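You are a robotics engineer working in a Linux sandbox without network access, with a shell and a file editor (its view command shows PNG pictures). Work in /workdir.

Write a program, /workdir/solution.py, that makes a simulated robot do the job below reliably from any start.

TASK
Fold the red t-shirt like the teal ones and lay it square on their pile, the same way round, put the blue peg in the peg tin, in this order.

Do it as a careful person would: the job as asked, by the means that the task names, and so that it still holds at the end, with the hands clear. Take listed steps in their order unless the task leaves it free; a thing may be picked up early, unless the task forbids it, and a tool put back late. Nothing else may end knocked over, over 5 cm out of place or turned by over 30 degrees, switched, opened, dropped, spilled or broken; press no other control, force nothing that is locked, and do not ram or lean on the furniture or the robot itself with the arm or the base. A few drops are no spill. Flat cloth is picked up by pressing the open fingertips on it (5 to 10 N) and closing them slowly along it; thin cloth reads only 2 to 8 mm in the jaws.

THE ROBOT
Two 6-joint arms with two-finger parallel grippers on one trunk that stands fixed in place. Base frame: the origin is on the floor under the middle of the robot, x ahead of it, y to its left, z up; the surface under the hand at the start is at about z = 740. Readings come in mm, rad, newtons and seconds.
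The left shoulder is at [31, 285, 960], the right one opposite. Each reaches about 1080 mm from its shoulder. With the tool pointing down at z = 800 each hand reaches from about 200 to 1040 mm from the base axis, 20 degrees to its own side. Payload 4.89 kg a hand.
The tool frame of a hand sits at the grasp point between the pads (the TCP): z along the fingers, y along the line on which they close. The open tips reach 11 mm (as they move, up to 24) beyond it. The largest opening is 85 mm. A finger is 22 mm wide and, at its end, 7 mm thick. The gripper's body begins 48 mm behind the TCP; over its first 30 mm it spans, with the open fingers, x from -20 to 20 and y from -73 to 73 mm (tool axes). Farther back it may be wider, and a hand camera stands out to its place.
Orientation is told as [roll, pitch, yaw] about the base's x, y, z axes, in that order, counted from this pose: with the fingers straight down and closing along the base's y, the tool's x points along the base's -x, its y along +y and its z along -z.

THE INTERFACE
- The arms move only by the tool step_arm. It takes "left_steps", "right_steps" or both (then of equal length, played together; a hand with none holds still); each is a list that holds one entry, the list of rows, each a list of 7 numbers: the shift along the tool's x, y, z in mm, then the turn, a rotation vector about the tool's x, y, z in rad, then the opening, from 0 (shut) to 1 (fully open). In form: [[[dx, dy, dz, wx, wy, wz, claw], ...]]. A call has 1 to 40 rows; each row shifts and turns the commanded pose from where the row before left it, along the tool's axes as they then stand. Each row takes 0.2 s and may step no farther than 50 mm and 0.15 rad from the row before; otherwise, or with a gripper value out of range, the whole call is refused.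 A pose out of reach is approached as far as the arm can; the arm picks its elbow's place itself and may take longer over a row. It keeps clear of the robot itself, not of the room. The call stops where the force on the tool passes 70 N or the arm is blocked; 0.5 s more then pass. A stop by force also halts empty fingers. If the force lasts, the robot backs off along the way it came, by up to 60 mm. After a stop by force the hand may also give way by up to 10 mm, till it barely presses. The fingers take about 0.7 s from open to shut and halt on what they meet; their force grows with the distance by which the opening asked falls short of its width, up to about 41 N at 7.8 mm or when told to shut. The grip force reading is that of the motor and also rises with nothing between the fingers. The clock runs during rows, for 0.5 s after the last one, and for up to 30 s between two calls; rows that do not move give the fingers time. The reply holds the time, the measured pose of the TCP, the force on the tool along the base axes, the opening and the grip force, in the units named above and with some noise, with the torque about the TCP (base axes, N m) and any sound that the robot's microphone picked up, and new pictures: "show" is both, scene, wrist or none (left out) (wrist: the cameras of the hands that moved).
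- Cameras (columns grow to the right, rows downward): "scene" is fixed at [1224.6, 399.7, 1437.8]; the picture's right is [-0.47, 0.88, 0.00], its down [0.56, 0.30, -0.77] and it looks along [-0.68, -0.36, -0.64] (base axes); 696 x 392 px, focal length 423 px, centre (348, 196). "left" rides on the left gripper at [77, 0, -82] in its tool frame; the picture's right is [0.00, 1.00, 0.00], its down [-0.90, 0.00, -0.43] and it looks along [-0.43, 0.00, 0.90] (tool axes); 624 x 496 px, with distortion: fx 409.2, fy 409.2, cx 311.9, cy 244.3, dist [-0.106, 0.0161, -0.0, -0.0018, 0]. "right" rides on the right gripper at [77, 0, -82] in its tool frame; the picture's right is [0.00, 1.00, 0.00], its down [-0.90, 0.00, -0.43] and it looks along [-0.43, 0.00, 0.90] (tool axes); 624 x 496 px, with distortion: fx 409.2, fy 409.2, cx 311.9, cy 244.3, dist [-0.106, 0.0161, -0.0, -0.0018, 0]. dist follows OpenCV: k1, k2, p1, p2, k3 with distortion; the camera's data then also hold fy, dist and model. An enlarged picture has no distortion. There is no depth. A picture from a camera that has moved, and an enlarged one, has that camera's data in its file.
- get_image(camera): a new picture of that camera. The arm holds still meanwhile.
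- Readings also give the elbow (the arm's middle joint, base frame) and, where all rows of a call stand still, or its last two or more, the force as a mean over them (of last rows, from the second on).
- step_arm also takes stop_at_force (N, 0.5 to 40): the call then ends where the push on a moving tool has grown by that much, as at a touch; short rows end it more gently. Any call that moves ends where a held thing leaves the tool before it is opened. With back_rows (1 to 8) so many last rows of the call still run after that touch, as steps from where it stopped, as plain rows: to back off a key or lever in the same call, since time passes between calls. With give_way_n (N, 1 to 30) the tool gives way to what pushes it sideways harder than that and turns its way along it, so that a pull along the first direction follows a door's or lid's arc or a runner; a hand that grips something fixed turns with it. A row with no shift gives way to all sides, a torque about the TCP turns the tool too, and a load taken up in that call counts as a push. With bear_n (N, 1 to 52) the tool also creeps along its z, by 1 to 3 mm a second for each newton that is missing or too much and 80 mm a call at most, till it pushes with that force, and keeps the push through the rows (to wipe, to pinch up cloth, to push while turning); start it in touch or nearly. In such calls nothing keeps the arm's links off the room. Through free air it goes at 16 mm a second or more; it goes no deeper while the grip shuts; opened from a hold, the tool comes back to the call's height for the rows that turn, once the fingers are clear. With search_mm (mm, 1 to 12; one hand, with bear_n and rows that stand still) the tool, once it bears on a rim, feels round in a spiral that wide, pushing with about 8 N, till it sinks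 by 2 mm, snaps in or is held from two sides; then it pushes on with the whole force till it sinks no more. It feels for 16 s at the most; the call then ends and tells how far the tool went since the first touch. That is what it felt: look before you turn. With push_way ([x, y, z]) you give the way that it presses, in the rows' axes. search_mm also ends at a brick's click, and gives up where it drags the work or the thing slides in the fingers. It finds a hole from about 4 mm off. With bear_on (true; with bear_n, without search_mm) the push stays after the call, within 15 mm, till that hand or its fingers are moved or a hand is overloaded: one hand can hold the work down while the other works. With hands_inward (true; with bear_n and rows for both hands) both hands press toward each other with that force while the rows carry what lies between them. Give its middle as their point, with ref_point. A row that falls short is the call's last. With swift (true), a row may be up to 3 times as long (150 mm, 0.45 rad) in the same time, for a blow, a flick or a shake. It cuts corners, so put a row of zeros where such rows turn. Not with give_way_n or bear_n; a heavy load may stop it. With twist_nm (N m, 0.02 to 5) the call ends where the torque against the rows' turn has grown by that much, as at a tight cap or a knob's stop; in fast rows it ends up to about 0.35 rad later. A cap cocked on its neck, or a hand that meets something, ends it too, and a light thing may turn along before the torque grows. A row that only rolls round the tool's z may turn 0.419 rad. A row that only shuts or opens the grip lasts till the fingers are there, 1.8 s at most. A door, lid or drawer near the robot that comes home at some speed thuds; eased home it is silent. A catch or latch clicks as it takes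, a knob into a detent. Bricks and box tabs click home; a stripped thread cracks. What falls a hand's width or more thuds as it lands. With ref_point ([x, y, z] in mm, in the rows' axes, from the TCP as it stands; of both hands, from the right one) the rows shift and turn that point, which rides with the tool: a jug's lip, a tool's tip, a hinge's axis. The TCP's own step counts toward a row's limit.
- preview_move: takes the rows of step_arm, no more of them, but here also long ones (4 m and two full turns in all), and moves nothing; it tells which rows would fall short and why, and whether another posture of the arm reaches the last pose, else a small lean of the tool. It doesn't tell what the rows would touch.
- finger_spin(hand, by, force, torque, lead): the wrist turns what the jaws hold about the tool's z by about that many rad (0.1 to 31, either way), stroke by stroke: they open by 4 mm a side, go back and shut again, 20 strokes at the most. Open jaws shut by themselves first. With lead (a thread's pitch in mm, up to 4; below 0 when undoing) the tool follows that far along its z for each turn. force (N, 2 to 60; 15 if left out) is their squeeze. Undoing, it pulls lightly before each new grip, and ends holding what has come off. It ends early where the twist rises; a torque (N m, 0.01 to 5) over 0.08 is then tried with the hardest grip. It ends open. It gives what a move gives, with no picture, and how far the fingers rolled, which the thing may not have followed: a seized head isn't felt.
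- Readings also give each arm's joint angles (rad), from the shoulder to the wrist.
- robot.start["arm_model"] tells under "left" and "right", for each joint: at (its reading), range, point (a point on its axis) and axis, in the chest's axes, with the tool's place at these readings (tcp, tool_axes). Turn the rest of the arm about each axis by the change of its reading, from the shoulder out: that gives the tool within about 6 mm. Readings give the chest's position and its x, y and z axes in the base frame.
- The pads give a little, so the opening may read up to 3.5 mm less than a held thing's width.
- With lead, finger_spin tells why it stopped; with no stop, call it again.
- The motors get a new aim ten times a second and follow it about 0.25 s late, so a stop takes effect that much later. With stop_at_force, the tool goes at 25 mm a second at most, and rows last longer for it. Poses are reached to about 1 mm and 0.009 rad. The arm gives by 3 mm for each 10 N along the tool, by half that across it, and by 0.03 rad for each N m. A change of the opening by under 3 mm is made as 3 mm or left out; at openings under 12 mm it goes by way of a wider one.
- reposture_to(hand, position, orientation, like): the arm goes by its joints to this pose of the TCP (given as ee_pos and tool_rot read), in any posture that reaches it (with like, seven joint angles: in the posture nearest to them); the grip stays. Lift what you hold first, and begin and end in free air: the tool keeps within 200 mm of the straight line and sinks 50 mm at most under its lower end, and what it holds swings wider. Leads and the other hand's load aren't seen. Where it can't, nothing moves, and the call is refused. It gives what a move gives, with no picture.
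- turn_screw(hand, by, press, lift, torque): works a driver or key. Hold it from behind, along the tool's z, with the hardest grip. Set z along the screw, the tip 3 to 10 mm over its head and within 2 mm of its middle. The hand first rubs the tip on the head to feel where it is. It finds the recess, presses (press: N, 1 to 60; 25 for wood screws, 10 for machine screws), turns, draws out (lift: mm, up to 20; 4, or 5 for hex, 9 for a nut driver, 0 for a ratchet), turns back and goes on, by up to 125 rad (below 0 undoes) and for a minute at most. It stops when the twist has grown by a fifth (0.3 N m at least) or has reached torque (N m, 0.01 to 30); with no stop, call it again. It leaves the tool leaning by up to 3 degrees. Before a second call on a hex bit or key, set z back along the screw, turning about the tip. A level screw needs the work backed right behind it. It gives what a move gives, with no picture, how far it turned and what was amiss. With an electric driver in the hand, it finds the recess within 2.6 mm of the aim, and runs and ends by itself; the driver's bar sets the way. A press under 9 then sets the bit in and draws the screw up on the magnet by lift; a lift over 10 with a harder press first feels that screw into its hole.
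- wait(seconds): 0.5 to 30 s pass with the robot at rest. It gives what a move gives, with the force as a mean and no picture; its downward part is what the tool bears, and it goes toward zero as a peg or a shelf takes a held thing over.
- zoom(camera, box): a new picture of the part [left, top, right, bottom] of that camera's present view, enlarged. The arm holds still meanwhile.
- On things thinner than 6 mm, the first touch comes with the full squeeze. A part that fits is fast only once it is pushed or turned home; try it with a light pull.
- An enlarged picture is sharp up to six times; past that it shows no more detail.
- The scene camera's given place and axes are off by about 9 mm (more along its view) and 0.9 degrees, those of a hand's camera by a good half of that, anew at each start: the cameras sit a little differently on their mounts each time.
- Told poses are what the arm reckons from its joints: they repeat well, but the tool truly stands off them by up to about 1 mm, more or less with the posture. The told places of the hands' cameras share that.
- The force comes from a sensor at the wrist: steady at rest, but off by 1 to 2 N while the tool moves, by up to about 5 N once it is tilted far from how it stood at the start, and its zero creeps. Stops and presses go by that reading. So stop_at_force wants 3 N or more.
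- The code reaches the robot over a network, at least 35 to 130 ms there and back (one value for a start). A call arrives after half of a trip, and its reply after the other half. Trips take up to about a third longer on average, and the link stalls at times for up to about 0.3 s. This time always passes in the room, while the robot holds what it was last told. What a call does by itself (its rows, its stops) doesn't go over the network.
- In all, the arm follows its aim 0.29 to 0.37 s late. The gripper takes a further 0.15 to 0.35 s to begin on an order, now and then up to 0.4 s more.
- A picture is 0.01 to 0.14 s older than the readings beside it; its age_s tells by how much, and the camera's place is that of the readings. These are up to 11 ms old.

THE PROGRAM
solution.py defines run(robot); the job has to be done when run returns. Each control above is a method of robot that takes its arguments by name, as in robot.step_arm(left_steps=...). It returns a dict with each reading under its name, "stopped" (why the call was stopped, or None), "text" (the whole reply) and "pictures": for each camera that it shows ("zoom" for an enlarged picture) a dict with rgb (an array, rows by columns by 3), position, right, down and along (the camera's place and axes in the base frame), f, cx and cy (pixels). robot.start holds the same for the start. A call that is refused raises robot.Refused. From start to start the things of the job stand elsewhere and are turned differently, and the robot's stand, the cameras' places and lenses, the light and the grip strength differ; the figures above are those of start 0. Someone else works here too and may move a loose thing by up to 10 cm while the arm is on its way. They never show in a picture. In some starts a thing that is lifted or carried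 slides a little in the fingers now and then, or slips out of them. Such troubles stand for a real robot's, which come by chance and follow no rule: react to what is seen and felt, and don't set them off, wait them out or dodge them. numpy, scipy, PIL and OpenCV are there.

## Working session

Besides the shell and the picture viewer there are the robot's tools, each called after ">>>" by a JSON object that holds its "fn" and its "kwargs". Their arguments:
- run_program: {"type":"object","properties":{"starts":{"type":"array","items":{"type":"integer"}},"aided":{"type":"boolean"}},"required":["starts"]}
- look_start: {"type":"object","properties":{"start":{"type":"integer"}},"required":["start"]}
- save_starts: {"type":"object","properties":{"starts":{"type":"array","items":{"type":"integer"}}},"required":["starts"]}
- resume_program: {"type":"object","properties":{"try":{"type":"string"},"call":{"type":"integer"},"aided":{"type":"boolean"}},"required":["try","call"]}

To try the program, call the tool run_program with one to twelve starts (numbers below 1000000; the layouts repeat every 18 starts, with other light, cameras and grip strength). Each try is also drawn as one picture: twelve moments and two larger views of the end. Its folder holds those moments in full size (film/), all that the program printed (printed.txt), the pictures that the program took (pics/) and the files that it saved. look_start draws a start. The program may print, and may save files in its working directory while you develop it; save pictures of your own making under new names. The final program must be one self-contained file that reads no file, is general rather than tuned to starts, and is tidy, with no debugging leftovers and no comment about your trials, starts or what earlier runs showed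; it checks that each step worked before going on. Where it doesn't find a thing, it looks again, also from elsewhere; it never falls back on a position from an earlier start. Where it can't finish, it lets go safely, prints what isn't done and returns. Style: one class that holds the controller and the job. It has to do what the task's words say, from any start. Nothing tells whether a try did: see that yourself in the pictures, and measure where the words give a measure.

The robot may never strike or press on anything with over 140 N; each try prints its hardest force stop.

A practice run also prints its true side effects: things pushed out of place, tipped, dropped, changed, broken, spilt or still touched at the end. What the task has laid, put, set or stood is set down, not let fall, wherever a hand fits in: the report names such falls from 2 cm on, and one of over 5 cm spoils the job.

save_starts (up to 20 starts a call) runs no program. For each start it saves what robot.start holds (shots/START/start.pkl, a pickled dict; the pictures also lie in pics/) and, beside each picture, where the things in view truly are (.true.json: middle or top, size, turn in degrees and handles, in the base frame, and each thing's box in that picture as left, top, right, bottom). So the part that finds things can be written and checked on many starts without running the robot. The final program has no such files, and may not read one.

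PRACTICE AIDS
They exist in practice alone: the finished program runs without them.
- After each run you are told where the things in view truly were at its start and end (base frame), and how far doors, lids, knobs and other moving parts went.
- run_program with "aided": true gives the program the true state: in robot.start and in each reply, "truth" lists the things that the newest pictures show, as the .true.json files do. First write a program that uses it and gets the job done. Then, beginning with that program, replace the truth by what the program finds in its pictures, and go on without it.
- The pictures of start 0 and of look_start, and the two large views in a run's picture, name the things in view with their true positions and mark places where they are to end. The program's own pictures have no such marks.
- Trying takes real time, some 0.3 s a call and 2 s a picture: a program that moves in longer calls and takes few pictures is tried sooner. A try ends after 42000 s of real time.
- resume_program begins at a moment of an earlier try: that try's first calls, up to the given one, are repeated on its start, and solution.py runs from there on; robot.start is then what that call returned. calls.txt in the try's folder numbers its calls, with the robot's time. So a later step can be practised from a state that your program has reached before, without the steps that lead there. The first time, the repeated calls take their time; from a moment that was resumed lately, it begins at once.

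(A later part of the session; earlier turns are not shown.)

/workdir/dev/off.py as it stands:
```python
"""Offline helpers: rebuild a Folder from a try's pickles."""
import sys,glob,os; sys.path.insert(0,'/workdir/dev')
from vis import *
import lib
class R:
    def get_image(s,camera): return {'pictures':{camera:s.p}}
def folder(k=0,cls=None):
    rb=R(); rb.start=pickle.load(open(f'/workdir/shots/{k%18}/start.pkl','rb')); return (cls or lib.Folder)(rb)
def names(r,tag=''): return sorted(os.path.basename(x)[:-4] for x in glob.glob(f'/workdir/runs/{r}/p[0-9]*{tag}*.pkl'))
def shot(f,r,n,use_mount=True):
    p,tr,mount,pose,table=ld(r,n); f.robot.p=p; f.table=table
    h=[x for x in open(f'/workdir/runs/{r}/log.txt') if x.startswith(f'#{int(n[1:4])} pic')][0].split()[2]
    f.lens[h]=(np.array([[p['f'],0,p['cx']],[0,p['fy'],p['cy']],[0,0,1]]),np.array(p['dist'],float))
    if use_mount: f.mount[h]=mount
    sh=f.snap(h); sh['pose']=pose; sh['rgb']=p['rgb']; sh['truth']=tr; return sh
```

```bash
cd /workdir; cat src/a_head.py; cat src/c_cloth.py
```

```text
"""Fold the red t-shirt onto the teal pile, then put the blue peg in its tin."""
import itertools

import cv2
import numpy as np
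from scipy.optimize import least_squares
from scipy.spatial import cKDTree
from scipy.spatial.transform import Rotation

LEFT, RIGHT = "left", "right"
SIDE = {LEFT: 1, RIGHT: -1}
DOWN = np.diag([-1.0, 1.0, -1.0])  # tool axes with the fingers straight down
OPEN = 85.0                        # widest opening, mm
ARM = 800.0                        # shoulder to first wrist joint, nearly straight, mm
ROLL = 2.85                        # usable roll of the wrist to either side, rad
PINCH = 44.0                       # opening from which cloth is pinched up, mm
SWIFT = 140.0                      # row length in free air, mm


class Folder:
    """Controls both arms and does the job.

    A hand's aim is [x, y, z, yaw, tilt x, tilt y, gap]: the place of its fingertips, with z
    counted from the table top, its turn about the vertical, its lean and its opening.
    A frame is (origin, angle) on the table; its u runs along the angle, its v to the left.
    A step that doesn't work raises RuntimeError.
    """

    def __init__(self, robot):
        self.robot = robot
        self.reading = robot.start
        self.table = 740.0
        self.edges = {}
        self.seen = {}
        self.pile = None
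        self.pile_size = None
        self.pile_top = 50.0
        self.sent, self.aim, self.mount, self.lens, self.base = {}, {}, {}, {}, {}
        for hand in SIDE:
            self.base[hand] = (np.array(robot.start["arm_model"][hand]["point"][0])
                               + robot.start["chest position"])
            self.sync(hand)
            picture = robot.start["pictures"][hand]
            place, axes = self.sent[hand]
            view = np.column_stack([picture[k] for k in ("right", "down", "along")])
            self.mount[hand] = (axes.T @ (picture["position"] - place), axes.T @ view)
            self.lens[hand] = (np.array([[picture["f"], 0, picture["cx"]],
                                         [0, picture["fy"], picture["cy"]], [0, 0, 1]]),
                               np.array(picture["dist"], float))

    # ---------------------------------------------------------------- geometry

    @staticmethod
    def turn(vector):
        return cv2.Rodrigues(np.array(vector, float))[0]

    @staticmethod
    def along(angle):
        return np.array([np.cos(angle), np.sin(angle)])

    @staticmethod
    def angle(vector):
        return float(np.arctan2(vector[1], vector[0]))

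    @staticmethod
    def wrap(angle, period=2 * np.pi):
        return (angle + period / 2) % period - period / 2

    @staticmethod
    def unit(vector):
        return vector / max(np.linalg.norm(vector), 1e-9)

    def world(self, frame, points):
        basis = np.array([self.along(frame[1]), self.along(frame[1] + np.pi / 2)])
        return frame[0] + np.asarray(points, float) @ basis

    def local(self, frame, points):
        basis = np.array([self.along(frame[1]), self.along(frame[1] + np.pi / 2)])
        return (np.asarray(points, float) - frame[0]) @ basis.T

    def box(self, outline):
        """Frame (u along the long side), length and width of the rectangle round an outline."""
        centre, size, degrees = cv2.minAreaRect(outline.astype(np.float32))
        angle = np.radians(degrees) + (np.pi / 2 if size[1] > size[0] else 0)
        return (np.array(centre), self.wrap(angle, np.pi)), max(size), min(size)

    @staticmethod
    def area(outline):
        return cv2.contourArea(outline.astype(np.float32))

    @staticmethod
    def depth(outline, point):
        """How far a point lies inside an outline; negative outside."""
        return cv2.pointPolygonTest(outline.astype(np.float32), tuple(map(float, point)), True)

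    @staticmethod
    def square(centre, half):
        return centre + half * np.array([[1, 1], [1, -1], [-1, -1], [-1, 1]])

    # -------------------------------------------------------------- kinematics

    @staticmethod
    def tip(gap):
        """How far the fingertips reach beyond the TCP at this opening."""
        return np.sqrt(57.15 ** 2 - (gap / 2 - 5) ** 2) - 32.93

    def heading(self, hand, point):
        """Direction of the arm's plane when its wrist is over this point."""
        out = point[:2] - self.base[hand][:2]
        return self.angle(out) + SIDE[hand] * np.arcsin(134 / max(np.linalg.norm(out), 134))

    def distance(self, hand, points):
        return np.linalg.norm(points - self.base[hand][:2], axis=-1)

    def stretch(self, hand, place, axes):
        """Distance from the shoulder to the first wrist joint in this tool pose."""
        wrist = place - 242 * axes[:, 2]
        normal = np.append(self.along(self.heading(hand, wrist) + np.pi / 2), 0)
        reach = wrist - 100 * self.unit(np.cross(axes[:, 2], normal)) - self.base[hand]
        return np.linalg.norm(reach - normal * (reach @ normal))

    def plain_pose(self, aim, lean=(0, 0)):
        axes = self.turn([*lean, 0]) @ self.turn([*aim[4:6], 0]) @ self.turn([0, 0, aim[3]]) @ DOWN
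        corner = 11 * abs(axes[2, 0]) + (aim[6] / 2 + 7) * abs(axes[2, 1])
        return aim[:3] + [0, 0, self.table + corner] - self.tip(aim[6]) * axes[:, 2], axes

    def least_lean(self, hand, aim, axis, most):
        """Smallest lean about a level axis that brings the aim within reach."""
        low, high = 0.0, most
        if self.stretch(hand, *self.plain_pose(aim)) <= ARM:
            return axis * low
        for _ in range(9):
            middle = (low + high) / 2
            if self.stretch(hand, *self.plain_pose(aim, axis * middle)) <= ARM:
                high = middle
            else:
                low = middle
        return axis * high

    def tool_pose(self, hand, aim):
        """TCP and tool axes for an aim, leaning outward where the reach needs it."""
        axis = self.along(self.angle(aim[:2] - self.base[hand][:2]) - np.pi / 2)
        return self.plain_pose(aim, self.least_lean(hand, aim, axis, 1.4))

    def measured(self, hand):
        axes = Rotation.from_euler("xyz", self.reading[hand + "_tool_rot"]).as_matrix() @ DOWN
        return np.array(self.reading[hand + "_ee_pos"], float), axes

    def gap(self, hand):
        return self.reading[hand + "_gripper_width"]

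    def push(self, hand):
        return self.reading[hand + "_force"][2]

    def sync(self, hand, gap=None, axes=None):
        """Take the measured pose as the commanded one."""
        place, measured_axes = self.measured(hand)
        axes = measured_axes if axes is None else axes
        gap = min(self.gap(hand), OPEN) if gap is None else gap
        self.sent[hand] = place, axes
        swing = np.cross([0, 0, -1], axes[:, 2])
        tilt = self.unit(swing) * np.arccos(np.clip(-axes[2, 2], -1, 1))
        heading = self.heading(hand, place - 242 * axes[:, 2])
        yaw = heading + self.wrap(self.angle(-(self.turn(-tilt) @ axes)[:, 0]) - heading)
        aim = np.array([0, 0, 0, yaw, tilt[0], tilt[1], gap])
        aim[:3] = place - self.plain_pose(aim)[0]
        self.aim[hand] = aim

    # ------------------------------------------------------------------ motion

    def merged(self, aim, way):
        aim = aim.copy()
        for key, index in (("at", slice(0, 2)), ("z", 2), ("yaw", 3), ("tilt", slice(4, 6)), ("gap", 6)):
            if key in way:
                aim[index] = way[key]
        return aim

    def leg(self, starts, ends, poses, step, swing):
        """The fewest even rows that lead each hand from one aim to the next."""
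        count = 1
        while True:
            rows, worst = {}, 0.0
            for hand in ends:
                rows[hand] = []
                place, axes = poses[hand]
                for i in range(1, count + 1):
                    aim = starts[hand] + (ends[hand] - starts[hand]) * i / count
                    aim[6] = ends[hand][6]
                    new_place, new_axes = self.tool_pose(hand, aim)
                    shift = axes.T @ (new_place - place)
                    spin = cv2.Rodrigues(axes.T @ new_axes)[0].ravel()
                    worst = max(worst, np.linalg.norm(shift) / step, np.linalg.norm(spin) / swing)
                    rows[hand].append(([*shift, *spin, aim[6] / OPEN], aim, (new_place, new_axes)))
                    place, axes = new_place, new_axes
            if worst <= 1:
                return rows
            if count > 120:
                raise RuntimeError("no smooth way to the pose")
            count = max(count + 1, int(count * min(worst, 3)))

    def move(self, ways, step=45.0, **options):
        """Lead the hands through their ways: dicts of at, z, yaw, tilt, gap and step.

        Returns True where a stop that was asked for ended the move.
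        """
        swift = step > 49
        if swift:
            options["swift"] = True
        aims = {hand: self.aim[hand] for hand in ways}
        poses = {hand: self.sent[hand] for hand in ways}
        rows = {hand: [] for hand in ways}
        for legs in itertools.zip_longest(*ways.values(), fillvalue={}):
            ends = {hand: self.merged(aims[hand], way) for hand, way in zip(ways, legs)}
            size = min(way.get("step", step) for way in legs)
            for hand, part in self.leg(aims, ends, poses, size, 0.42 if swift else 0.14).items():
                rows[hand] += part
                poses[hand] = part[-1][2]
            aims = ends
        for first in range(0, len(rows[next(iter(ways))]), 40):
            parts = {hand: rows[hand][first:first + 40] for hand in ways}
            if self.play(parts, options):
                return True
        return False

    def play(self, parts, options):
        steps = {hand + "_steps": [[[float(x) for x in row[0]] for row in part]] for hand, part in parts.items()}
        try:
            self.reading = self.robot.step_arm(**steps, **options)
        except self.robot.Refused as refusal:
            raise RuntimeError(f"a move was refused: {refusal}") from None
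        stop = self.reading["stopped"]
        touched = bool(stop) and "as much as was asked" in stop
        short = False
        for hand, part in parts.items():
            place = self.measured(hand)[0]
            _, aim, pose = min(part, key=lambda row: np.linalg.norm(row[2][0] - place)) if stop else part[-1]
            if stop or np.linalg.norm(pose[0] - place) > 20:
                short = True
                self.sync(hand, aim[6], pose[1] if touched else None)
            else:
                self.aim[hand], self.sent[hand] = aim, pose
        if short and not touched:
            raise RuntimeError(stop or "an arm fell short of its aim")
        return touched

    def stance(self, hand, spot, closing, prefer=None):
        """Yaw and tilt for working at a spot with the fingers closing along an angle.

        Both fingertips stay level; far out, the closing line turns across the arm for that.
        """
        heading = self.heading(hand, spot)
        prefer = self.aim[hand][3] if prefer is None else prefer
        across = self.angle(spot - self.base[hand][:2]) - np.pi / 2
        for share in np.linspace(1, 0, 9):
            line = across + share * self.wrap(closing - across, np.pi)
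            yaws = heading + self.wrap(line - np.pi / 2 - heading, np.pi) + np.array([-np.pi, 0, np.pi])
            yaw = min(yaws[abs(yaws - heading) < ROLL], key=lambda option: abs(option - prefer))
            tilt = self.least_lean(hand, np.array([*spot, 0, yaw, 0, 0, 0]), self.along(line), 0.55)
            if np.linalg.norm(tilt) < 0.54:
                break
        return dict(at=spot, yaw=yaw, tilt=tilt)

    def rise(self, hand, height):
        """The way, if one is needed, that takes the hand straight up to a height."""
        return [dict(z=height)] if self.aim[hand][2] < height - 5 else []

    def touch(self, hand, lowest):
        """Lower the hand till it touches; returns the height of the fingertips."""
        self.move({hand: [dict(z=lowest)]}, step=4, stop_at_force=3.5)
        return self.aim[hand][2]


    # ------------------------------------------------------- handling of cloth

    def pinch(self, grips, level=0.0):
        """Pinch up cloth; a grip is a stance, the spot at which the fingers meet, and how far they rise."""
        self.move({hand: [dict(z=max(self.aim[hand][2], 130)), dict(grip[0], z=level + 130, gap=PINCH),
                          dict(z=level + 30, step=70)] for hand, grip in grips.items()}, SWIFT)
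        idle = {hand: self.push(hand) for hand in grips}
        self.move({hand: [dict(z=level + 0.5)] for hand in grips}, 12)
        ways = {}
        for hand, (stance, spot, rise) in grips.items():
            ease = np.clip((self.push(hand) - idle[hand] - 6) * 0.25, -1.5, 10)
            ways[hand] = [dict(at=stance["at"] + (spot - stance["at"]) * share, gap=gap,
                               z=level + ease + rise * (1 - gap / PINCH))
                          for share, gap in ((0.1, 30), (0.35, 15), (0.7, 0), (1, 0))]
            if np.allclose(spot, stance["at"]):
                ways[hand] = ways[hand][-1:]
        self.move(ways)

    def check_grip(self, hands):
        for hand in hands:
            if self.gap(hand) < 0.8:
                raise RuntimeError(f"the {hand} hand holds no cloth")

    def edge_grip(self, hand, spot, outward, prefer=None, thickness=0.0):
        """A grip in which one finger stays on a spot while the other comes in along the table from outward."""
        stance = self.stance(hand, spot, outward, prefer)
        line = self.along(stance["yaw"] + np.pi / 2)
        line *= np.sign(line @ self.along(outward))
        stance["at"] = spot + line * PINCH / 2
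        stance["tilt"] = stance["tilt"] + thickness / PINCH * self.along(self.angle(line) + np.pi / 2)
        return stance, spot, thickness

    def release(self, hands, gap=PINCH, wipe=(0, 0)):
        ways = {}
        for hand in hands:
            at, z = self.aim[hand][:2], self.aim[hand][2]
            ways[hand] = [dict(gap=gap), dict(at=at + wipe, z=z + 2, step=15), dict(z=z + 40, step=25), dict(z=z + 85)]
        self.move(ways)

    def pair(self):
        """Frame midway between the hands, with the left one on its left, and their distance."""
        left, right = self.aim[LEFT][:2], self.aim[RIGHT][:2]
        return ((left + right) / 2, self.angle(left - right) - np.pi / 2), np.linalg.norm(left - right)

    def carry(self, frame, path, span=None, **options):
        """Lead both hands side by side through points (u, height, row length, lean toward +u) of a frame."""
        (_, angle), apart = self.pair()
        turn = self.wrap(frame[1] - angle)
        path = [(*point, 45, 0)[:4] if len(point) == 2 else (*point, 0)[:4] for point in path]
        self.move({hand: [dict(at=self.world(frame, (u, side * (span or apart) / 2)), z=z, step=step,
                               yaw=self.aim[hand][3] + turn, tilt=lean * self.along(frame[1] + np.pi / 2))
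                          for u, z, step, lean in path] for hand, side in SIDE.items()}, **options)
        self.check_grip(SIDE)

    # --------------------------------------------------------- spreading it out

    def pattern(self):
        """Rough outline of the flat shirt; u runs from the neck to the hem."""
        half = np.array([[0, 55], [40, 160], [120, 255], [200, 200], [170, 160],
                         [235, 160], [300, 160], [365, 160], [435, 160]])
        return np.vstack([half, half[::-1] * [1, -1]])

    def off_pile(self, points):
        """How far points lie from the pile."""
        return np.linalg.norm(np.maximum(abs(self.local(self.pile, points)) - self.pile_size / 2, 0), axis=-1)

    def strain(self, hand, points):
        """How far points lie outside the ring in which a hand works upright."""
        distance = self.distance(hand, points)
        return np.maximum(distance - 915, 0) + 3 * np.maximum(340 - distance, 0)

    def plan_place(self):
        """The frame in which the flat shirt lies on the table, clear of the pile and within reach."""
        pattern = self.pattern()
        clearance = np.where(pattern[:, 0] > 220, 100, 32)
        margin = np.where(pattern[:, 0] > 50, 0, 25)

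        def cost(frame):
            points = self.world(frame, pattern)
            over = np.maximum(margin - self.table_margin(points), 0).max() + np.maximum(clearance - self.off_pile(points), 0).max()
            reach = sum(self.strain(hand, self.world(frame, [[25, side * 65], [410, side * 140], [425, side * 65]])).max()
                        for hand, side in SIDE.items())
            return 8 * over + 0.6 * reach + 200 * abs(frame[1]) + 0.2 * frame[0][0]

        near, left = self.edges["near"], self.edges[LEFT]
        return min(((np.array([near + x, left - y]), angle) for x in range(25, 120, 10) for y in range(215, 310, 5)
                    for angle in np.linspace(-0.3, 0.15, 10)), key=cost)

    def tip_of(self, outline, corner, radius=38):
        """The middle of the cloth round a corner of the outline."""
        grid = np.mgrid[-radius:radius + 1:4, -radius:radius + 1:4].reshape(2, -1).T
        grid = corner + grid[np.linalg.norm(grid, axis=1) <= radius]
        outline = outline[::3]
        return np.mean([point for point in grid if self.depth(outline, point) > 0] or [corner], axis=0)

    def tips(self, outline):
        """Spots just inside the two points of an outline that lie farthest apart."""
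        hull = cv2.convexHull(outline.astype(np.float32)).reshape(-1, 2).astype(float)
        apart = np.linalg.norm(hull[:, None] - hull, axis=2)
        return [self.tip_of(outline, hull[i], 30) for i in np.unravel_index(apart.argmax(), apart.shape)]

    def swing(self, far, near):
        """Draw one tip round the other, to where the right hand reaches it."""
        start, radius = self.angle(far - near), np.linalg.norm(far - near)

        def cost(goal):
            spot = near + goal[1] * self.along(goal[0])
            return (6 * max(75 - self.off_pile(spot), 0) + 6 * max(50 - self.table_margin(spot), 0)
                    + self.strain(RIGHT, spot) + self.strain(LEFT, spot) + 80 * abs(goal[0] + 1.65) + (365 - goal[1]))

        end, length = min(itertools.product(np.linspace(-2.4, -1.1, 14), range(290, 366, 15)), key=cost)
        stance = self.stance(LEFT, far, start + np.pi / 2, start)
        self.make_way(LEFT, [far, near + length * self.along(end)])
        self.pinch({LEFT: (stance, far, 0)})
        ways = [dict(z=65)]
        for share, height in ((0.33, 85), (0.66, 85), (1, 35)):
            angle = start + (end - start) * share
            ways.append(dict(at=near + (radius + (length - radius) * share) * self.along(angle), z=height,
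                             yaw=stance["yaw"] + angle - start, tilt=(0, 0)))
        self.move({LEFT: ways + [dict(z=5, step=30)]})
        self.check_grip([LEFT])
        self.release([LEFT], 60)

    def hang_out(self, left, right, line):
        """Lift the shirt by two tips, draw it taut and lay it down toward the robot, ending at u = line."""
        across = self.angle(left - right)
        self.pinch({LEFT: (self.stance(LEFT, left, across + np.pi / 2, across - np.pi), left, 0),
                    RIGHT: (self.stance(RIGHT, right, across + np.pi / 2, across), right, 0)})
        frame = self.pair()[0]
        self.carry(frame, [(0, 170)])
        self.carry(self.place, [(min(line + 330, 330), 420)], 440)
        self.carry(self.place, [(min(line + 330, 330), 420, 6)], 580, stop_at_force=3.5)
        self.carry(self.place, [(line + 400, 400), (line + 370, 330), (line + 20, 38), (line, 11, 30)], self.pair()[1] - 12)
        self.release(SIDE, 52)

    def fit_hem(self, outline):
        """Frame in the middle of the hem, with u outward, half its width, and the misfit in mm."""
        tree = cKDTree(outline)

        def misses(x):
            sides = [(u, side * x[3]) for side in (1, -1) for u in np.linspace(-160, -35, 8)]
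            hem = [(0, v) for v in np.linspace(30 - x[3], x[3] - 30, 14)]
            return np.append(tree.query(self.world((x[:2], x[2]), sides + hem))[0], (x[3] - 160) / 6)

        guesses = []
        for angle in np.radians(range(-180, 180, 4)):
            u, v = self.local((0, angle), outline).T
            band = v[abs(u - u.max() + 90) < 50]
            if len(band):
                origin = self.world((0, angle), (u.max() - 6, (band.min() + band.max()) / 2))
                guesses.append(np.array([*origin, angle, np.ptp(band) / 2]))
        guess = min(guesses, key=lambda x: abs(misses(x)).mean())
        fit = least_squares(misses, guess, loss="soft_l1", f_scale=3, x_scale=[1, 1, 0.005, 1], max_nfev=25).x
        return (fit[:2], fit[2]), fit[3], abs(misses(fit)).mean()

    def corner(self, outline, frame, direction, among=None):
        """The point of an outline that lies farthest in a direction of a frame, in that frame."""
        points = self.local(frame, outline)
        points = points if among is None else points[among(*points.T)]
        if not len(points):
            raise RuntimeError("the shirt doesn't lie as expected")
        return points[(points @ direction).argmax()]

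    def corner_grip(self, hand, outline, frame, side, inset, prefer):
        """A grip on a corner of the hem; returns it with the spot in the frame."""
        spot = self.corner(outline, frame, (1, side), lambda u, v: u > u.max() - 110) - inset * np.array([1, side])
        return self.edge_grip(hand, self.world(frame, spot), frame[1] + side * np.pi / 4, prefer, 2), spot

    def lay_by_hem(self, outline, hem, lift):
        """Raise the shirt by the corners of its hem till the collar falls back, and draw it out flat."""
        self.pinch({hand: self.corner_grip(hand, outline, hem, side, self.inset, hem[1] - side * np.pi / 2)[0]
                    for hand, side in SIDE.items()})
        self.carry(self.pair()[0], [(-20, 60)])
        self.carry(self.place, [(230, 160)])
        self.carry(self.place, [(230, 160, 5)], 340, stop_at_force=3.5)
        span = self.pair()[1] - 10
        end = 435 - self.inset
        self.carry(self.place, [(120, lift - 50), (20, lift)], span)
        self.carry(self.place, [(120, lift - 40), (end - 25, 32), (end, 7, 25)], span)
        self.release(SIDE, PINCH, 12 * self.along(self.place[1]))

    def measure_flat(self, outline):
        """Frame of the flat shirt, from between its neck points to the middle of its hem, and its length."""
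        hem = self.fit_hem(outline)[0]
        neck = np.mean([self.corner(outline, hem, (-1, 0), lambda u, v: (side * v > 20) & (side * v < 100))
                        for side in (1, -1)], axis=0)
        origin = self.world(hem, neck)
        return (origin, self.angle(hem[0] - origin)), np.linalg.norm(neck)

    # ------------------------------------------------------------------ folding

    def turn_in(self, hand, grip, frame, path, outward):
        """Fold a side over: lead a grip through points (u, v, height) of the shirt's frame and lay it down."""
        points = self.world(frame, np.array(path)[:, :2])
        self.make_way(hand, np.vstack([points, grip[1]]))
        self.pinch({hand: grip})
        self.move({hand: [dict(at=point, z=z, step=30, tilt=self.lean * (i + 1) / len(path) * self.along(outward - np.pi / 2))
                          for i, (point, (_, _, z)) in enumerate(zip(points, path))]})
        self.check_grip([hand])
        self.release([hand], 30, -25 * self.along(outward))

    def handiest(self, frame, spot, goal):
        points = self.world(frame, [spot, goal + 140 * self.lean * self.unit(goal - spot)])
        return LEFT if self.strain(LEFT, points).max() < self.strain(RIGHT, points).max() + 30 else RIGHT

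    def fold_sleeve(self, frame, side, level, tug):
        outline = self.seen["shirt"]
        tip = self.corner(outline, frame, (0, side), lambda u, v: u < 280)
        spot = tip + self.unit(self.local(frame, self.tip_of(outline, self.world(frame, tip), 50)) - tip) * (self.inset + 10)
        spot[1] -= side * max(58 - self.off_pile(self.world(frame, spot + (0, side * PINCH / 2))), 0)
        goal = np.array([spot[0], side * (self.pile_size[1] + 2) - spot[1]])
        hand, outward = self.handiest(frame, spot, goal), frame[1] + side * np.pi / 2
        radius = abs(spot[1] - goal[1]) / 2
        path = [(*(spot + (goal - spot) * share - (back * tug, 0)), level + rise * radius)
                for share, rise, back in ((0.1, 0.35, 0), (0.5, 0.85, 0.6), (0.88, 0.35, 1), (1, 0.1, 1), (1, 0, 0))]
        self.turn_in(hand, self.edge_grip(hand, self.world(frame, spot), outward, frame[1], 2), frame, path, outward)

    def fold_corner(self, frame, side, length):
        goal = np.array([length - self.inset - 6, side * (self.pile_size[1] - 16 - self.half_width + self.inset)])
        hand = self.handiest(frame, np.array([length, side * self.half_width]), goal)
        if self.across:
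            spot = self.corner(self.seen["shirt"], frame, (1, side), lambda u, v: u > u.max() - 110) - [16, side * self.inset]
            grip = self.edge_grip(hand, self.world(frame, spot), frame[1] + side * np.pi / 2, frame[1], 2)
        else:
            grip, spot = self.corner_grip(hand, self.seen["shirt"], frame, side, self.inset, frame[1])
        path = [(*(spot + (goal - spot) * share - (back, 0)), z)
                for share, back, z in ((0.15, 8, 45), (0.6, 22, 75), (1.15, 22, 45), (1.05, 5, 18), (1, 0, 11))]
        self.turn_in(hand, grip, frame, path, frame[1] + side * np.pi / 2)

    def strip_frame(self, outline, frame):
        """Frame at the middle of the folded shirt's collar end, with its length and width."""
        (centre, angle), length, width = self.box(outline)
        angle = frame[1] + self.wrap(angle - frame[1], np.pi)
        return (centre - length / 2 * self.along(angle), angle), length, width

    def take_end(self, outline, frame, way, inset, level, thickness):
        """Pinch both corners of the near (way -1) or far (way 1) end; returns the u of the grips."""
        u = np.mean([self.corner(outline, frame, (way, 0), lambda _, v: abs(v - side * 62) < 14)[0] for side in (1, -1)])
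        u -= way * inset
        self.pinch({hand: self.edge_grip(hand, self.world(frame, (u, side * 64)), frame[1] + (way < 0) * np.pi,
                                         frame[1] - side * np.pi / 2, thickness) for hand, side in SIDE.items()}, level)
        return u

    def fold_over(self, frame, start, end, arc):
        """Carry the held end of the strip over to u = end."""
        radius, way = abs(end - start) / 2, np.sign(end - start)
        self.carry(frame, [(start + (end - start) * share, 20 + rise * arc * radius, 32, way * lean)
                           for share, rise, lean in ((0.08, 0.3, 0), (0.5, 1, 0.2), (0.88, 0.4, 0.4), (1, 0, 0.4))])
        self.release(SIDE, 34, way * 20 * self.along(frame[1]))

    def lift_onto_pile(self, frame, held, tail, way):
        """Peel the folded shirt off by one end and lay it on the pile, moving toward way."""
        size, top = self.pile_size[0], self.pile_top
        hang, back = abs(tail - held), np.sign(tail - held)
        self.carry(frame, [(held + back * 15, 50, 25), (tail - back * 50, hang - 20, 35), (tail - back * 30, hang + top + 35, 35)])
        first = -way * size / 2
        self.carry(self.pile, [(first, hang + top + 35), (first, hang + top + 35), (first + way * 3, hang + top + 6, 12)])
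        self.carry(self.pile, [(first + way * (hang - 18), top + 36, 25, way * 0.3), (first + way * hang, top + 10, 12, way * 0.4)])
        self.release(SIDE, 44, way * 16 * self.along(self.pile[1]))
```

```bash
cd /workdir; cat dev/t2.py; cat dev/hooks.py; cat dev/sheet.py; python3 dev/sheet.py 008 flat,side,half,done 0 6 4 16
```

```text
# lift, inset, order, across, lean, tug, ending, arc
VAR={0:(330,22,'HS',0,0.55,0,'bf',.7), 7:(300,16,'HS',1,0.55,0,'bc',.7), 16:(270,22,'S',0,0.55,25,'bf',.4), 13:(300,22,'HS',0,0.0,0,'df',.4),
     8:(270,16,'HS',0,0.55,0,'bf',.4), 9:(330,22,'S',0,0.55,40,'bc',.7), 6:(300,22,'HS',1,0.55,0,'df',.7), 1:(300,22,'S',0,0.0,25,'bf',.7),
     10:(270,22,'HS',1,0.55,0,'bc',.4), 4:(300,22,'S',0,0.55,10,'df',.4), 12:(330,16,'HS',1,0.0,0,'bf',.7), 5:(300,28,'HS',0,0.55,15,'bc',.7)}
def finish(f,spy,frame,ending,arc):
    o=f.seen['shirt']; frame,length,width=f.strip_frame(o,frame); spy.say('RES strip',round(length),round(width))
    spy.tag='end'; size=f.pile_size[0]
    if ending[0]=='d':
        u=f.take_end(o,frame,-1,26,0.5,4); f.fold_over(frame,u,2*size-4-u+ (length-435),arc)
    else:
        u=f.take_end(o,frame,1,34,0.5,6); f.fold_over(frame,u,2*size-6-u,arc)
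    spy.tag='half'; o=f.see_shirt(f.world(frame,np.array([[0,100],[0,-100],[230,100],[230,-100]])+[215*(ending[0]=='d'),0]))
    p=f.local(frame,o); spy.say('RES half',p.min(0).round(),p.max(0).round())
    frame=f.world(frame,(0,(p[:,1].min()+p[:,1].max())/2)),frame[1]
    spy.tag='lift'; way=1 if ending=='bf' else -1
    tail=f.corner(o,frame,(-way,0))[0]
    held=f.take_end(o,frame,way,36,1,9); f.lift_onto_pile(frame,held,tail,1 if ending=='bc' else -1)
    spy.tag='done'
    sh=f.look(RIGHT,f.square(f.pile[0],150),380,70)
    o=f.blobs(sh,'red',f.pile_top+8)[0][0]; p=f.local(f.pile,o); spy.say('RES done',p.min(0).round(),p.max(0).round(),(f.pile_size/2).round())
    spy.get_image('scene'); print('ok')
def watch(f,spy):
    carry=f.carry
    def seen_carry(frame,path,*a,**kw):
        carry(frame,path,*a,**kw)
        if spy.tag in('hem','end','lift') and len(path)>1: spy.get_image('scene')
    f.carry=seen_carry
def run(robot):
    if robot.start['t']>1: return resumed(robot)
    f,spy=spied(Folder,robot); k=layout(robot); watch(f,spy)
    lift,f.inset,order,f.across,f.lean,tug,ending,arc=VAR[k]; spy.say('RES',k,VAR[k])
    try:
        spy.tag='survey'; f.survey()
        spy.tag='pile'; f.find_pile(); f.feel_pile(); f.find_pile()
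        f.place=f.plan_place()
        spy.say('RES pile',f.pile[0].round(1),round(np.degrees(f.pile[1]),1),f.pile_size.round(),round(f.pile_top,1),'place',f.place,f.edges)
        spy.tag='heap'; o=f.see_shirt()
        near,far=sorted(f.tips(o),key=lambda p:p[0]); spy.say('RES tips',near.round(),far.round())
        f.swing(far,near)
        spy.tag='mid'; o=f.see_shirt(np.vstack([o,f.square(f.aim[LEFT][:2],20)]))
        right,left=sorted(f.tips(o),key=lambda p:p[1]); spy.say('RES tips',right.round(),left.round())
        f.hang_out(left,right,100)
        spy.tag='C'; o=f.see_shirt(f.world(f.place,[[70,255],[70,-255],[390,170],[390,-190]]))
        hem,half,mis=f.fit_hem(o); spy.say('RES C',f.local(f.place,hem[0]).round(),round(hem[1]-f.place[1],3),round(half),round(mis,1),round(f.area(o)))
        spy.tag='hem'; f.lay_by_hem(o,hem,lift)
        spy.tag='flat'; o=f.see_shirt(f.world(f.place,f.pattern()))
        hem,f.half_width,mis=f.fit_hem(o); frame,length=f.measure_flat(o); f.frame,f.length=frame,length
        spy.say('RES flat',f.local(f.place,frame[0]).round(),round(frame[1]-f.place[1],3),round(length),round(f.half_width),round(mis,1),round(f.area(o)))
        if length<390 or mis>12:
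            spy.tag='hem'; f.lay_by_hem(o,hem,350)
            spy.tag='flat'; o=f.see_shirt(f.world(f.place,f.pattern()))
            hem,f.half_width,mis=f.fit_hem(o); frame,length=f.measure_flat(o); f.frame,f.length=frame,length
            if length<390 or mis>12: raise RuntimeError('not flat')
        spy.tag='side'
        if order=='HS':
            for s in(1,-1): f.fold_corner(frame,s,length); f.see_shirt()
        for s in(1,-1): f.fold_sleeve(frame,s,11 if s>0 else 16,tug); f.see_shirt()
        finish(f,spy,frame,ending,arc)
    except Exception as e:
        spy.say(traceback.format_exc()); print('FAIL',spy.tag,str(e)[:80])
        try: spy.tag='fail'; spy.get_image('scene')
        except Exception: pass
def revive(robot):
    import base64,zlib
    spy=Spy(robot); f=Folder.__new__(Folder); f.__dict__.update(pickle.loads(zlib.decompress(base64.b64decode(STATE))))
    f.robot=spy; spy.owner=f; f.say=spy.say; f.reading=robot.start
    for h in SIDE: f.sync(h)
    watch(f,spy); return f,spy
def resumed(robot):
    import os
    f,spy=revive(robot); ending=('bf','bc','df')[os.urandom(1)[0]%3]; print(ending,time.time(),os.getcwd(),os.path.exists('/workdir/runs'))
    try:
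        spy.tag='side'; f.see_shirt(); finish(f,spy,f.place,ending,.6)
    except Exception as e:
        spy.say(traceback.format_exc()); print('FAIL',spy.tag,str(e)[:80])


import time, pickle, traceback
class Spy:
    def __init__(s,r):
        s.r=r; s.start=r.start; s.Refused=r.Refused; s.f=open('log.txt','w'); s.t0=time.time(); s.n=0; s.tag=''
    def say(s,*a): print(*a,file=s.f,flush=True)
    def step_arm(s,**k):
        l=s.r.step_arm(**k); s.n+=1; hs=[h for h in SIDE if h+'_steps' in k]
        extra=[x for x in l['text'].split('\n') if ': [' not in x and x.split(':')[0] not in('t','left_gripper_width','right_gripper_width','left_grip_force','right_grip_force')]
        s.say(f"#{s.n} t={l['t']:.1f} real {time.time()-s.t0:.0f} n={len(k[hs[0]+'_steps'][0])}",*[f"{h[0]} {np.round(l[h+'_ee_pos']).astype(int).tolist()} F {l[h+'_force']} w {l[h+'_gripper_width']};" for h in hs],*[e[:200] for e in extra])
        return l
    def get_image(s,camera):
        r=s.r.get_image(camera=camera); s.n+=1
        pickle.dump((r['pictures'][camera],r.get('truth'),s.owner.mount.get(camera),s.owner.measured(camera) if camera in SIDE else None,s.owner.table),open(f'p{s.n:03d}_{s.tag}.pkl','wb'))
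        pickle.dump({k:v for k,v in s.owner.__dict__.items() if not callable(v) and k not in('robot','reading')},open(f's{s.n:03d}.pkl','wb'))
        t=next((x for x in (r.get('truth') or []) if 'red' in x['name']),{})
        s.say(f'#{s.n} pic',camera,s.tag,*[np.array(t[k]).astype(int).tolist() for k in('own_corners','neck','top_z') if k in t])
        return r
    def wait(s,**k): s.n+=1; return s.r.wait(**k)
HEAP={0:(594.5,169.1),1:(560,-23),2:(472,376),3:(555,355),4:(651,364),5:(606,466),6:(612,498),7:(535,167),8:(605,230),9:(586,212),10:(557,226),11:(511,232),12:(507,239),13:(533,174),14:(549,243),15:(491,396),16:(648,434),17:(606,309)}
def layout(robot): return min(HEAP,key=lambda i:np.linalg.norm(np.array(robot.start['left_ee_pos'][:2])-HEAP[i]))
def spied(cls,robot):
    spy=Spy(robot); f=cls(spy); spy.owner=f; f.say=spy.say; return f,spy
import sys; sys.path.insert(0,'/workdir/dev')
from off import *
def top(r,n,c,half=(300,330),s=2,z=744):
    """Top view (far side up, left on the left) of a hand picture."""
    p=ld(r,n)[0]
    if 'dist' not in p: return cv2.resize(p['rgb'][:,130:566,::-1].copy(),(int(2*half[1]/s),int(2*half[0]/s)))
    return ortho(p,z,c[0]-half[0],c[0]+half[0],c[1]-half[1],c[1]+half[1],s)[::-1,::-1].copy()
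def centre(r,n):
    tr=ld(r,n)[1] or []
    t=[x for x in tr if 'red' in x['name']]
    return t[0]['centre'][:2] if t else (600,200)
if __name__=='__main__':
    run,tags,ks=sys.argv[1],sys.argv[2].split(','),sys.argv[3:]
    rows=[]
    for k in ks:
        r=f'{run}_start{k}'; ns=[n for t in tags for n in names(r,'_'+t)]
        ims=[top(r,n,centre(r,n),(270,290),2) for n in ns[:7]]
        for i,n in zip(ims,ns): cv2.putText(i,f'{k} {n}',(3,14),0,0.45,(255,255,255),1)
        rows.append(ims)
    w=max(map(len,rows)); mont([i for r in rows for i in r+[np.zeros((10,10,3),'u1')]*(w-len(r))],w,'/workdir/v/a.png')
```

```bash
cd /workdir; cat src/b_vision.py; cat src/d_peg.py
```

```text
    # ------------------------------------------------------------------ vision

    def camera(self, hand, pose):
        offset, view = self.mount[hand]
        return pose[0] + pose[1] @ offset, pose[1] @ view

    def to_plane(self, hand, pose, pixels, height):
        """Where the rays through these pixels meet the level plane at a height over the table."""
        place, view = self.camera(hand, pose)
        rays = cv2.undistortPoints(np.float64(pixels).reshape(-1, 1, 2), *self.lens[hand]).reshape(-1, 2)
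        rays = np.column_stack([rays, np.ones(len(rays))]) @ view.T
        return place[:2] + rays[:, :2] * ((self.table + height - place[2]) / np.minimum(rays[:, 2:], -0.05))

    def to_pixels(self, hand, pose, points, height):
        place, view = self.camera(hand, pose)
        points = (np.column_stack([points, np.full(len(points), self.table + height)]) - place) @ view
        return cv2.projectPoints(points, np.zeros(3), np.zeros(3), *self.lens[hand])[0].reshape(-1, 2)

    @staticmethod
    def in_view(pixels, margin):
        """Which pixels lie in the part of a hand's picture that its open fingers leave free."""
        col, row = pixels.T
        inside = (abs(col - 312) < 312 - margin) & (row > margin) & (row < 496 - margin)
        return inside & ((row < 292 - margin) | (abs(col - 312) < 110 - margin))

    def snap(self, hand):
        """A picture of a hand's camera as masks; colours are taken relative to the wood in it."""
        rgb = self.robot.get_image(camera=hand)["pictures"][hand]["rgb"]
        tone = np.log(cv2.GaussianBlur(rgb.astype(np.float32), (0, 0), 1) + 4)
        rg, gb = tone[..., 0] - tone[..., 1], tone[..., 1] - tone[..., 2]
        wood = (rg > 0.08) & (rg < 0.4) & (gb > 0.23) & (gb < 0.55)
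        if wood.sum() > 500:
            rg, gb = rg - np.median(rg[wood]), gb - np.median(gb[wood])
        else:
            rg, gb = rg - 0.22, gb - 0.35
        return dict(hand=hand, pose=self.measured(hand),
                    red=(rg > 0.26) & (gb < 0),
                    teal=(rg < -0.5) & (gb > -0.6),
                    blue=(gb < -0.55) & (rg < 0.1),
                    pale=(rg + gb < -0.15) & (rg > -0.4) & (rg < 0.1) & (gb > -0.55),
                    wood=rg + gb > -0.19)

    def blobs(self, shot, colour, height):
        """Outlines on the table of a colour's patches, each with whether it is wholly in view."""
        mask = cv2.morphologyEx(shot[colour].astype(np.uint8), cv2.MORPH_OPEN, np.ones((3, 3), np.uint8))
        if colour == "pale":
            mask = cv2.morphologyEx(mask, cv2.MORPH_OPEN, cv2.getStructuringElement(cv2.MORPH_ELLIPSE, (11, 11)))
        else:
            mask = cv2.morphologyEx(mask, cv2.MORPH_CLOSE, np.ones((5, 5), np.uint8))
        found = []
        for contour in cv2.findContours(mask, cv2.RETR_EXTERNAL, cv2.CHAIN_APPROX_NONE)[0]:
            if len(contour) > 30:
                pixels = contour.reshape(-1, 2)
                outline = self.to_plane(shot["hand"], shot["pose"], pixels, height)
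                if self.on_table(outline.mean(0), -10):
                    found.append((outline, bool(self.in_view(pixels, 2).all())))
        return sorted(found, key=lambda blob: -self.area(blob[0]))

    def on_table(self, points, margin):
        return self.table_margin(points) > margin

    def table_margin(self, points):
        """How far points lie within the table's near and side edges and the arms' range."""
        x, y = points[..., 0], points[..., 1]
        return np.minimum.reduce([x - self.edges.get("near", 200), 1150 - x,
                                  self.edges.get(LEFT, 900) - y, y - self.edges.get(RIGHT, -1100)])

    def view_aim(self, hand, spot, height, yaw, back=0.0):
        """The aim from which the camera sees a spot, from above it or drawn back toward the shoulder."""
        out = self.angle(spot - self.base[hand][:2])
        tilt = 0.22 * self.along(yaw + np.pi / 2) + np.arctan2(back, height) * self.along(out - np.pi / 2)
        aim = np.array([0, 0, 0, yaw, *tilt, OPEN])
        place = self.camera(hand, self.plain_pose(aim))[0]
        aim[:3] = np.append(spot - back * self.along(out), self.table + height) - place
        return aim

    @staticmethod
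    def way_to(aim):
        return dict(at=aim[:2], z=aim[2], yaw=aim[3], tilt=aim[4:6], gap=aim[6])

    def reachable_view(self, hand, spot, height, yaw):
        for back in range(0, 600, 30):
            aim = self.view_aim(hand, spot, height, yaw, back)
            if self.stretch(hand, *self.plain_pose(aim)) <= ARM:
                break
        return aim, back

    def best_view(self, hand, region, lowest, level):
        """An aim from which a region is wholly in view, as near and as upright as may be."""
        spot = (region.min(0) + region.max(0)) / 2
        heading = self.heading(hand, spot)
        region = cv2.convexHull(region.astype(np.float32)).reshape(-1, 2)
        best = None
        for yaw in heading + np.linspace(-2.7, 2.7, 13):
            for height in range(lowest, 600, 70):
                aim, back = self.reachable_view(hand, spot, height, yaw)
                seen = self.in_view(self.to_pixels(hand, self.plain_pose(aim), region, level), 18)
                cost = height / 3 + back + 25 * abs(yaw - self.aim[hand][3]) + 1000 * (1 - seen.mean())
                if best is None or cost < best[0]:
                    best = cost, aim
                if seen.all():
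                    break
        return best[1]

    def look(self, hand, region, lowest, level=0.0):
        """Take a picture of a region of the table, with the other hand out of the way."""
        aim = self.best_view(hand, region, lowest, level)
        self.make_way(hand, np.vstack([region, aim[:2]]))
        self.move({hand: self.rise(hand, 120) + [self.way_to(aim)]}, SWIFT)
        return self.snap(hand)

    def make_way(self, hand, points):
        """Take the other hand well to its own side of the points at which a hand is to work."""
        other = RIGHT if hand == LEFT else LEFT
        side = SIDE[other]
        limit = (side * np.array(points)[:, 1]).max()
        if side * self.aim[other][1] < limit + 270:
            rest = np.array([480.0, side * max(limit + 350, 300)])
            self.move({other: self.rise(other, 120) + [dict(at=rest, z=250, yaw=-side * np.pi / 2, tilt=(0, 0))]}, SWIFT)

    def pick_out(self, shot, thing):
        """The outline of a thing in a picture and whether it is whole, or None."""
        colour, level, least, most = {"shirt": ("red", 4, 3000, 250000),
                                      "pile": ("teal", self.pile_top - 12, 8000, 90000),
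                                      "peg": ("blue", 20, 400, 2600),
                                      "tin": ("pale", 32, 4000, 12500)}[thing]
        for outline, whole in self.blobs(shot, colour, level):
            if not least < self.area(outline) < most:
                continue
            if thing in ("peg", "tin"):
                frame, length, width = self.box(outline)
                if self.pile is not None and (abs(self.local(self.pile, frame[0])) < self.pile_size / 2).all():
                    continue
                if not (45 < length < 95 and width < 45 if thing == "peg" else whole and length < 135 and width > 55):
                    continue
            return outline, whole
        return None

    def find(self, hand, thing, region, lowest):
        """The outline of a thing: looked for where it is expected, round there, then everywhere."""
        level = self.pile_top if thing == "pile" else 0
        centre = (region.min(0) + region.max(0)) / 2
        places = [region, self.square(centre, 200)]
        places += [self.square(np.array([x, SIDE[hand] * y]), 190) for y in (50, 350, 620) for x in (500, 800)]
        for place in places:
            for _ in range(3):
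                found = self.pick_out(self.look(hand, place, lowest, level), thing)
                if found is None:
                    break
                outline, whole = found
                if whole:
                    return outline
                place = outline.mean(0) + 1.25 * (outline - outline.mean(0))
        raise RuntimeError(f"the {thing} isn't to be seen")

    def see_shirt(self, region=None):
        """The shirt's outline, pieced together from as many pictures as it takes."""
        corner = np.array([0, -1300])
        red, seen = np.zeros((2, 2400, 1500), np.uint8)
        border = np.array([[4, 4], [620, 4], [620, 288], [418, 288], [418, 492], [206, 492], [206, 288], [4, 288], [4, 4]])
        border = np.vstack([np.linspace(a, b, 12) for a, b in zip(border, border[1:])])
        region = self.seen["shirt"] if region is None else region
        region = region + 22 * np.sign(region - region.mean(0))
        elsewhere = [np.array([x, y]) for y in (350, 50, 620, -300, -650) for x in (500, 800)]
        for _ in range(14):
            hand = LEFT if region[:, 1].mean() > -200 else RIGHT
            shot = self.look(hand, region, 380)
            cv2.fillPoly(seen, [np.int32(self.to_plane(hand, shot["pose"], border, 4).round() - corner)], 1)
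            for outline, _ in self.blobs(shot, "red", 4):
                cv2.fillPoly(red, [np.int32(outline.round() - corner)], 1)
            contours = cv2.findContours(red, cv2.RETR_EXTERNAL, cv2.CHAIN_APPROX_NONE)[0]
            cells = max(contours, key=cv2.contourArea).reshape(-1, 2) if contours else None
            if cells is None or self.area(cells) < 3000:
                if not elsewhere:
                    break
                region = self.square(elsewhere.pop(0), 190)
                continue
            unsure = cells[cv2.erode(seen, np.ones((7, 7), np.uint8))[cells[:, 1], cells[:, 0]] == 0]
            if not len(unsure):
                self.seen["shirt"] = (cells + corner).astype(float)
                return self.seen["shirt"]
            region = np.vstack([self.square(point, 70) for point in unsure[::10] + corner])
        raise RuntimeError("the shirt isn't to be seen")

    # ------------------------------------------------------------------ survey

    def rim(self, shot):
        """Pixels on the border of the table top."""
        mask = cv2.morphologyEx((shot["wood"] | shot["red"]).astype(np.uint8), cv2.MORPH_OPEN, np.ones((5, 5), np.uint8))
        contours = cv2.findContours(mask, cv2.RETR_EXTERNAL, cv2.CHAIN_APPROX_NONE)[0]
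        if not contours:
            return np.zeros((0, 2))
        pixels = max(contours, key=cv2.contourArea).reshape(-1, 2)
        return pixels[self.in_view(pixels, 4)][::3]

    def find_edges(self, shot):
        """The table's near edge and its edge on this hand's side, as far as a picture shows them."""
        hand, pixels = shot["hand"], self.rim(shot)
        if len(pixels) < 20:
            return
        points = self.to_plane(hand, shot["pose"], pixels, 0)
        for name, values, sign in (("near", points[:, 0], -1), (hand, points[:, 1], SIDE[hand])):
            support = (abs(values[:, None] - values) < 6).sum(1)
            outermost = sign * values > (sign * values).max() - 25
            if name not in self.edges and support[outermost].max() > 25:
                self.edges[name] = float(np.median(values[outermost & (support > 25)]))

    def calibrate(self, hand, shots):
        """Fit the camera's true seat on the hand, so that the table's edges agree in all pictures."""
        offset, view = self.mount[hand]
        lines = np.array([self.edges["near"], self.edges[hand]])
        samples = []
        for shot in shots:
            pixels = self.rim(shot)
            if len(pixels) and self.on_table(self.camera(hand, shot["pose"])[0][:2], 15):
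                miss = abs(self.to_plane(hand, shot["pose"], pixels, 0) - lines)
                for edge in (0, 1):
                    keep = (miss[:, edge] < 35) & (miss[:, 1 - edge] > 50)
                    if keep.sum() > 10:
                        samples.append((shot["pose"], pixels[keep], edge))

        def errors(x):
            self.mount[hand] = offset + x[:3], self.turn(x[3:6]) @ view
            parts = [x[:3] / 4, x[3:6] / 0.007, x[6:] / [50, 50, 0.01]]
            for pose, pixels, edge in samples:
                miss = self.local((lines + x[6:8], x[8]), self.to_plane(hand, pose, pixels, 0))[:, edge]
                parts.append(miss / (1 + miss ** 2) ** 0.25 * 5 / np.sqrt(len(miss)))
            return np.concatenate(parts)

        fit = least_squares(errors, np.zeros(9), x_scale=[1, 1, 1, .002, .002, .002, 1, 1, .002]).x
        errors(fit)
        self.edges["near"], self.edges[hand] = lines + fit[6:8]

    def survey(self):
        """Find the table, set the cameras right on its edges and note where the things lie."""
        shots = {hand: [] for hand in SIDE}

        def take(views):
            self.move({hand: [self.way_to(self.reachable_view(hand, *view)[0])] for hand, view in views.items()}, SWIFT)
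            for hand in views:
                shots[hand].append(self.snap(hand))

        for x, y in ((800, 330), (470, 400), (400, 700), (330, 150)):
            views = {hand: (np.array([x, side * y - 60.0]), 600, 0.0) for hand, side in SIDE.items()
                     if x > 450 or hand not in self.edges or ("near" not in self.edges and hand == LEFT)}
            if views:
                take(views)
            for hand in views if x < 700 else ():
                self.find_edges(shots[hand][-1])
        if len(self.edges) < 3:
            raise RuntimeError("the table's edges aren't to be seen")
        for inset, height, yaw in ((45, 480, 1.6), (200, 330, 0.0), (120, 400, -1.6)):
            spots = {hand: np.array([max(self.edges["near"] + inset, 420), self.edges[hand] - side * inset])
                     for hand, side in SIDE.items()}
            take({hand: (spot, height, self.heading(hand, spot) + SIDE[hand] * yaw) for hand, spot in spots.items()})
        spot = np.array([max(self.edges["near"] + 120, 430), self.edges[LEFT] - 150])
        self.move({LEFT: [dict(at=spot, z=150, yaw=0, tilt=(0, 0), gap=PINCH), dict(z=15, step=60)]}, SWIFT)
        rise = self.touch(LEFT, -20)
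        self.table += rise
        for hand in SIDE:
            self.aim[hand][2] -= rise
        self.move({LEFT: [dict(z=120)]}, SWIFT)
        for hand in SIDE:
            self.calibrate(hand, shots[hand])
        for thing in ("shirt", "pile", "peg", "tin"):
            found = [blob for hand in SIDE for shot in shots[hand] if (blob := self.pick_out(shot, thing))]
            self.seen[thing] = (max(found, key=lambda blob: (blob[1], self.area(blob[0])))[0] if found
                                else self.square(np.array([650.0, 0.0]), 200))

    def find_pile(self):
        """Measure the pile; its frame's u points to the collars."""
        outline = self.find(RIGHT, "pile", self.seen["pile"], 380)
        (centre, angle), length, width = self.box(outline)
        u, v = self.local((centre, angle), outline).T
        reach = [np.median(abs(u[(sign * u > length / 4) & (abs(v) < width / 8)])) for sign in (1, -1)]
        self.pile = centre, angle if reach[0] < reach[1] else self.wrap(angle + np.pi)
        self.pile_size = np.array([length, width])
        self.seen["pile"] = outline

    def feel_pile(self):
        """Touch the pile lightly for its height."""
        self.move({RIGHT: [dict(at=self.pile[0], z=150, tilt=(0, 0), gap=PINCH), dict(z=self.pile_top + 30, step=60)]}, SWIFT)
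        self.pile_top = self.touch(RIGHT, 5)

    # --------------------------------------------------------------------- peg

    def locate(self, thing):
        """Frame of the peg or the tin, seen from right above it."""
        outline = self.seen[thing]
        for _ in range(3):
            centre = outline.mean(0)
            outline = self.find(RIGHT, thing, self.square(centre, 65), 280)
            if np.linalg.norm(outline.mean(0) - centre) < 30:
                break
        self.seen[thing] = outline
        return self.middle(outline, thing)

    def middle(self, outline, thing):
        frame = self.box(outline)[0]
        if thing == "peg":
            moments = cv2.moments(cv2.convexHull(outline.astype(np.float32)))
            frame = frame[0], np.arctan2(2 * moments["mu11"], moments["mu20"] - moments["mu02"]) / 2
            points = self.local(frame, outline)
            frame = self.world(frame, (points.min(0) + points.max(0)) / 2), frame[1]
        return frame

    def peg_in_tin(self):
        """Whether a picture from above shows the peg within the tin's rim."""
        tin = self.locate("tin")
        found = self.pick_out(self.snap(RIGHT), "peg")
        if found is None:
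            return False
        self.seen["peg"] = found[0]
        return self.depth(self.seen["tin"], found[0].mean(0)) > 12 and np.linalg.norm(found[0].mean(0) - tin[0]) < 35

    def hover(self, thing, frame):
        """Bring the fingers across a thing, looking at it on the way in case it has been moved."""
        for _ in range(4):
            stance = self.stance(RIGHT, frame[0], frame[1] + np.pi / 2)
            gap = OPEN if thing == "peg" else 0
            over = dict(stance, at=frame[0] + 30 * self.along(stance["yaw"]), z=130, gap=gap)
            self.move({RIGHT: self.rise(RIGHT, 110) + [over]}, SWIFT if thing == "peg" else 70)
            shot = self.snap(RIGHT)
            found = self.pick_out(shot, thing)
            if found is None or np.linalg.norm(self.middle(found[0], thing)[0] - frame[0]) < 18:
                return stance, found is not None
            frame = self.middle(found[0], thing)
        raise RuntimeError(f"the {thing} doesn't stay in place")

    def take_peg(self):
        stance, seen = self.hover("peg", self.locate("peg"))
        if not seen:
            raise RuntimeError("the peg is no longer where it was seen")
        self.move({RIGHT: [dict(stance, z=75, gap=36), dict(z=32, step=25)]})
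        floor = self.touch(RIGHT, 1)
        self.move({RIGHT: [dict(z=floor + 2.5), dict(gap=0)]})
        self.move({RIGHT: [dict(z=floor + 20, step=12), dict(z=120)]})
        if not 8 < self.gap(RIGHT) < 28:
            raise RuntimeError("the peg isn't in the fingers")

    def stow_peg(self):
        """Put the peg in the tin."""
        tin = self.locate("tin")
        self.take_peg()
        stance, _ = self.hover("tin", tin)
        self.move({RIGHT: [dict(stance, z=75), dict(z=35, step=20)]})
        floor = self.touch(RIGHT, 3)
        self.move({RIGHT: [dict(z=floor + 1), dict(gap=30), dict(z=floor + 30, step=15), dict(z=130)]})
        if not self.peg_in_tin():
            raise RuntimeError("the peg isn't in the tin")
```

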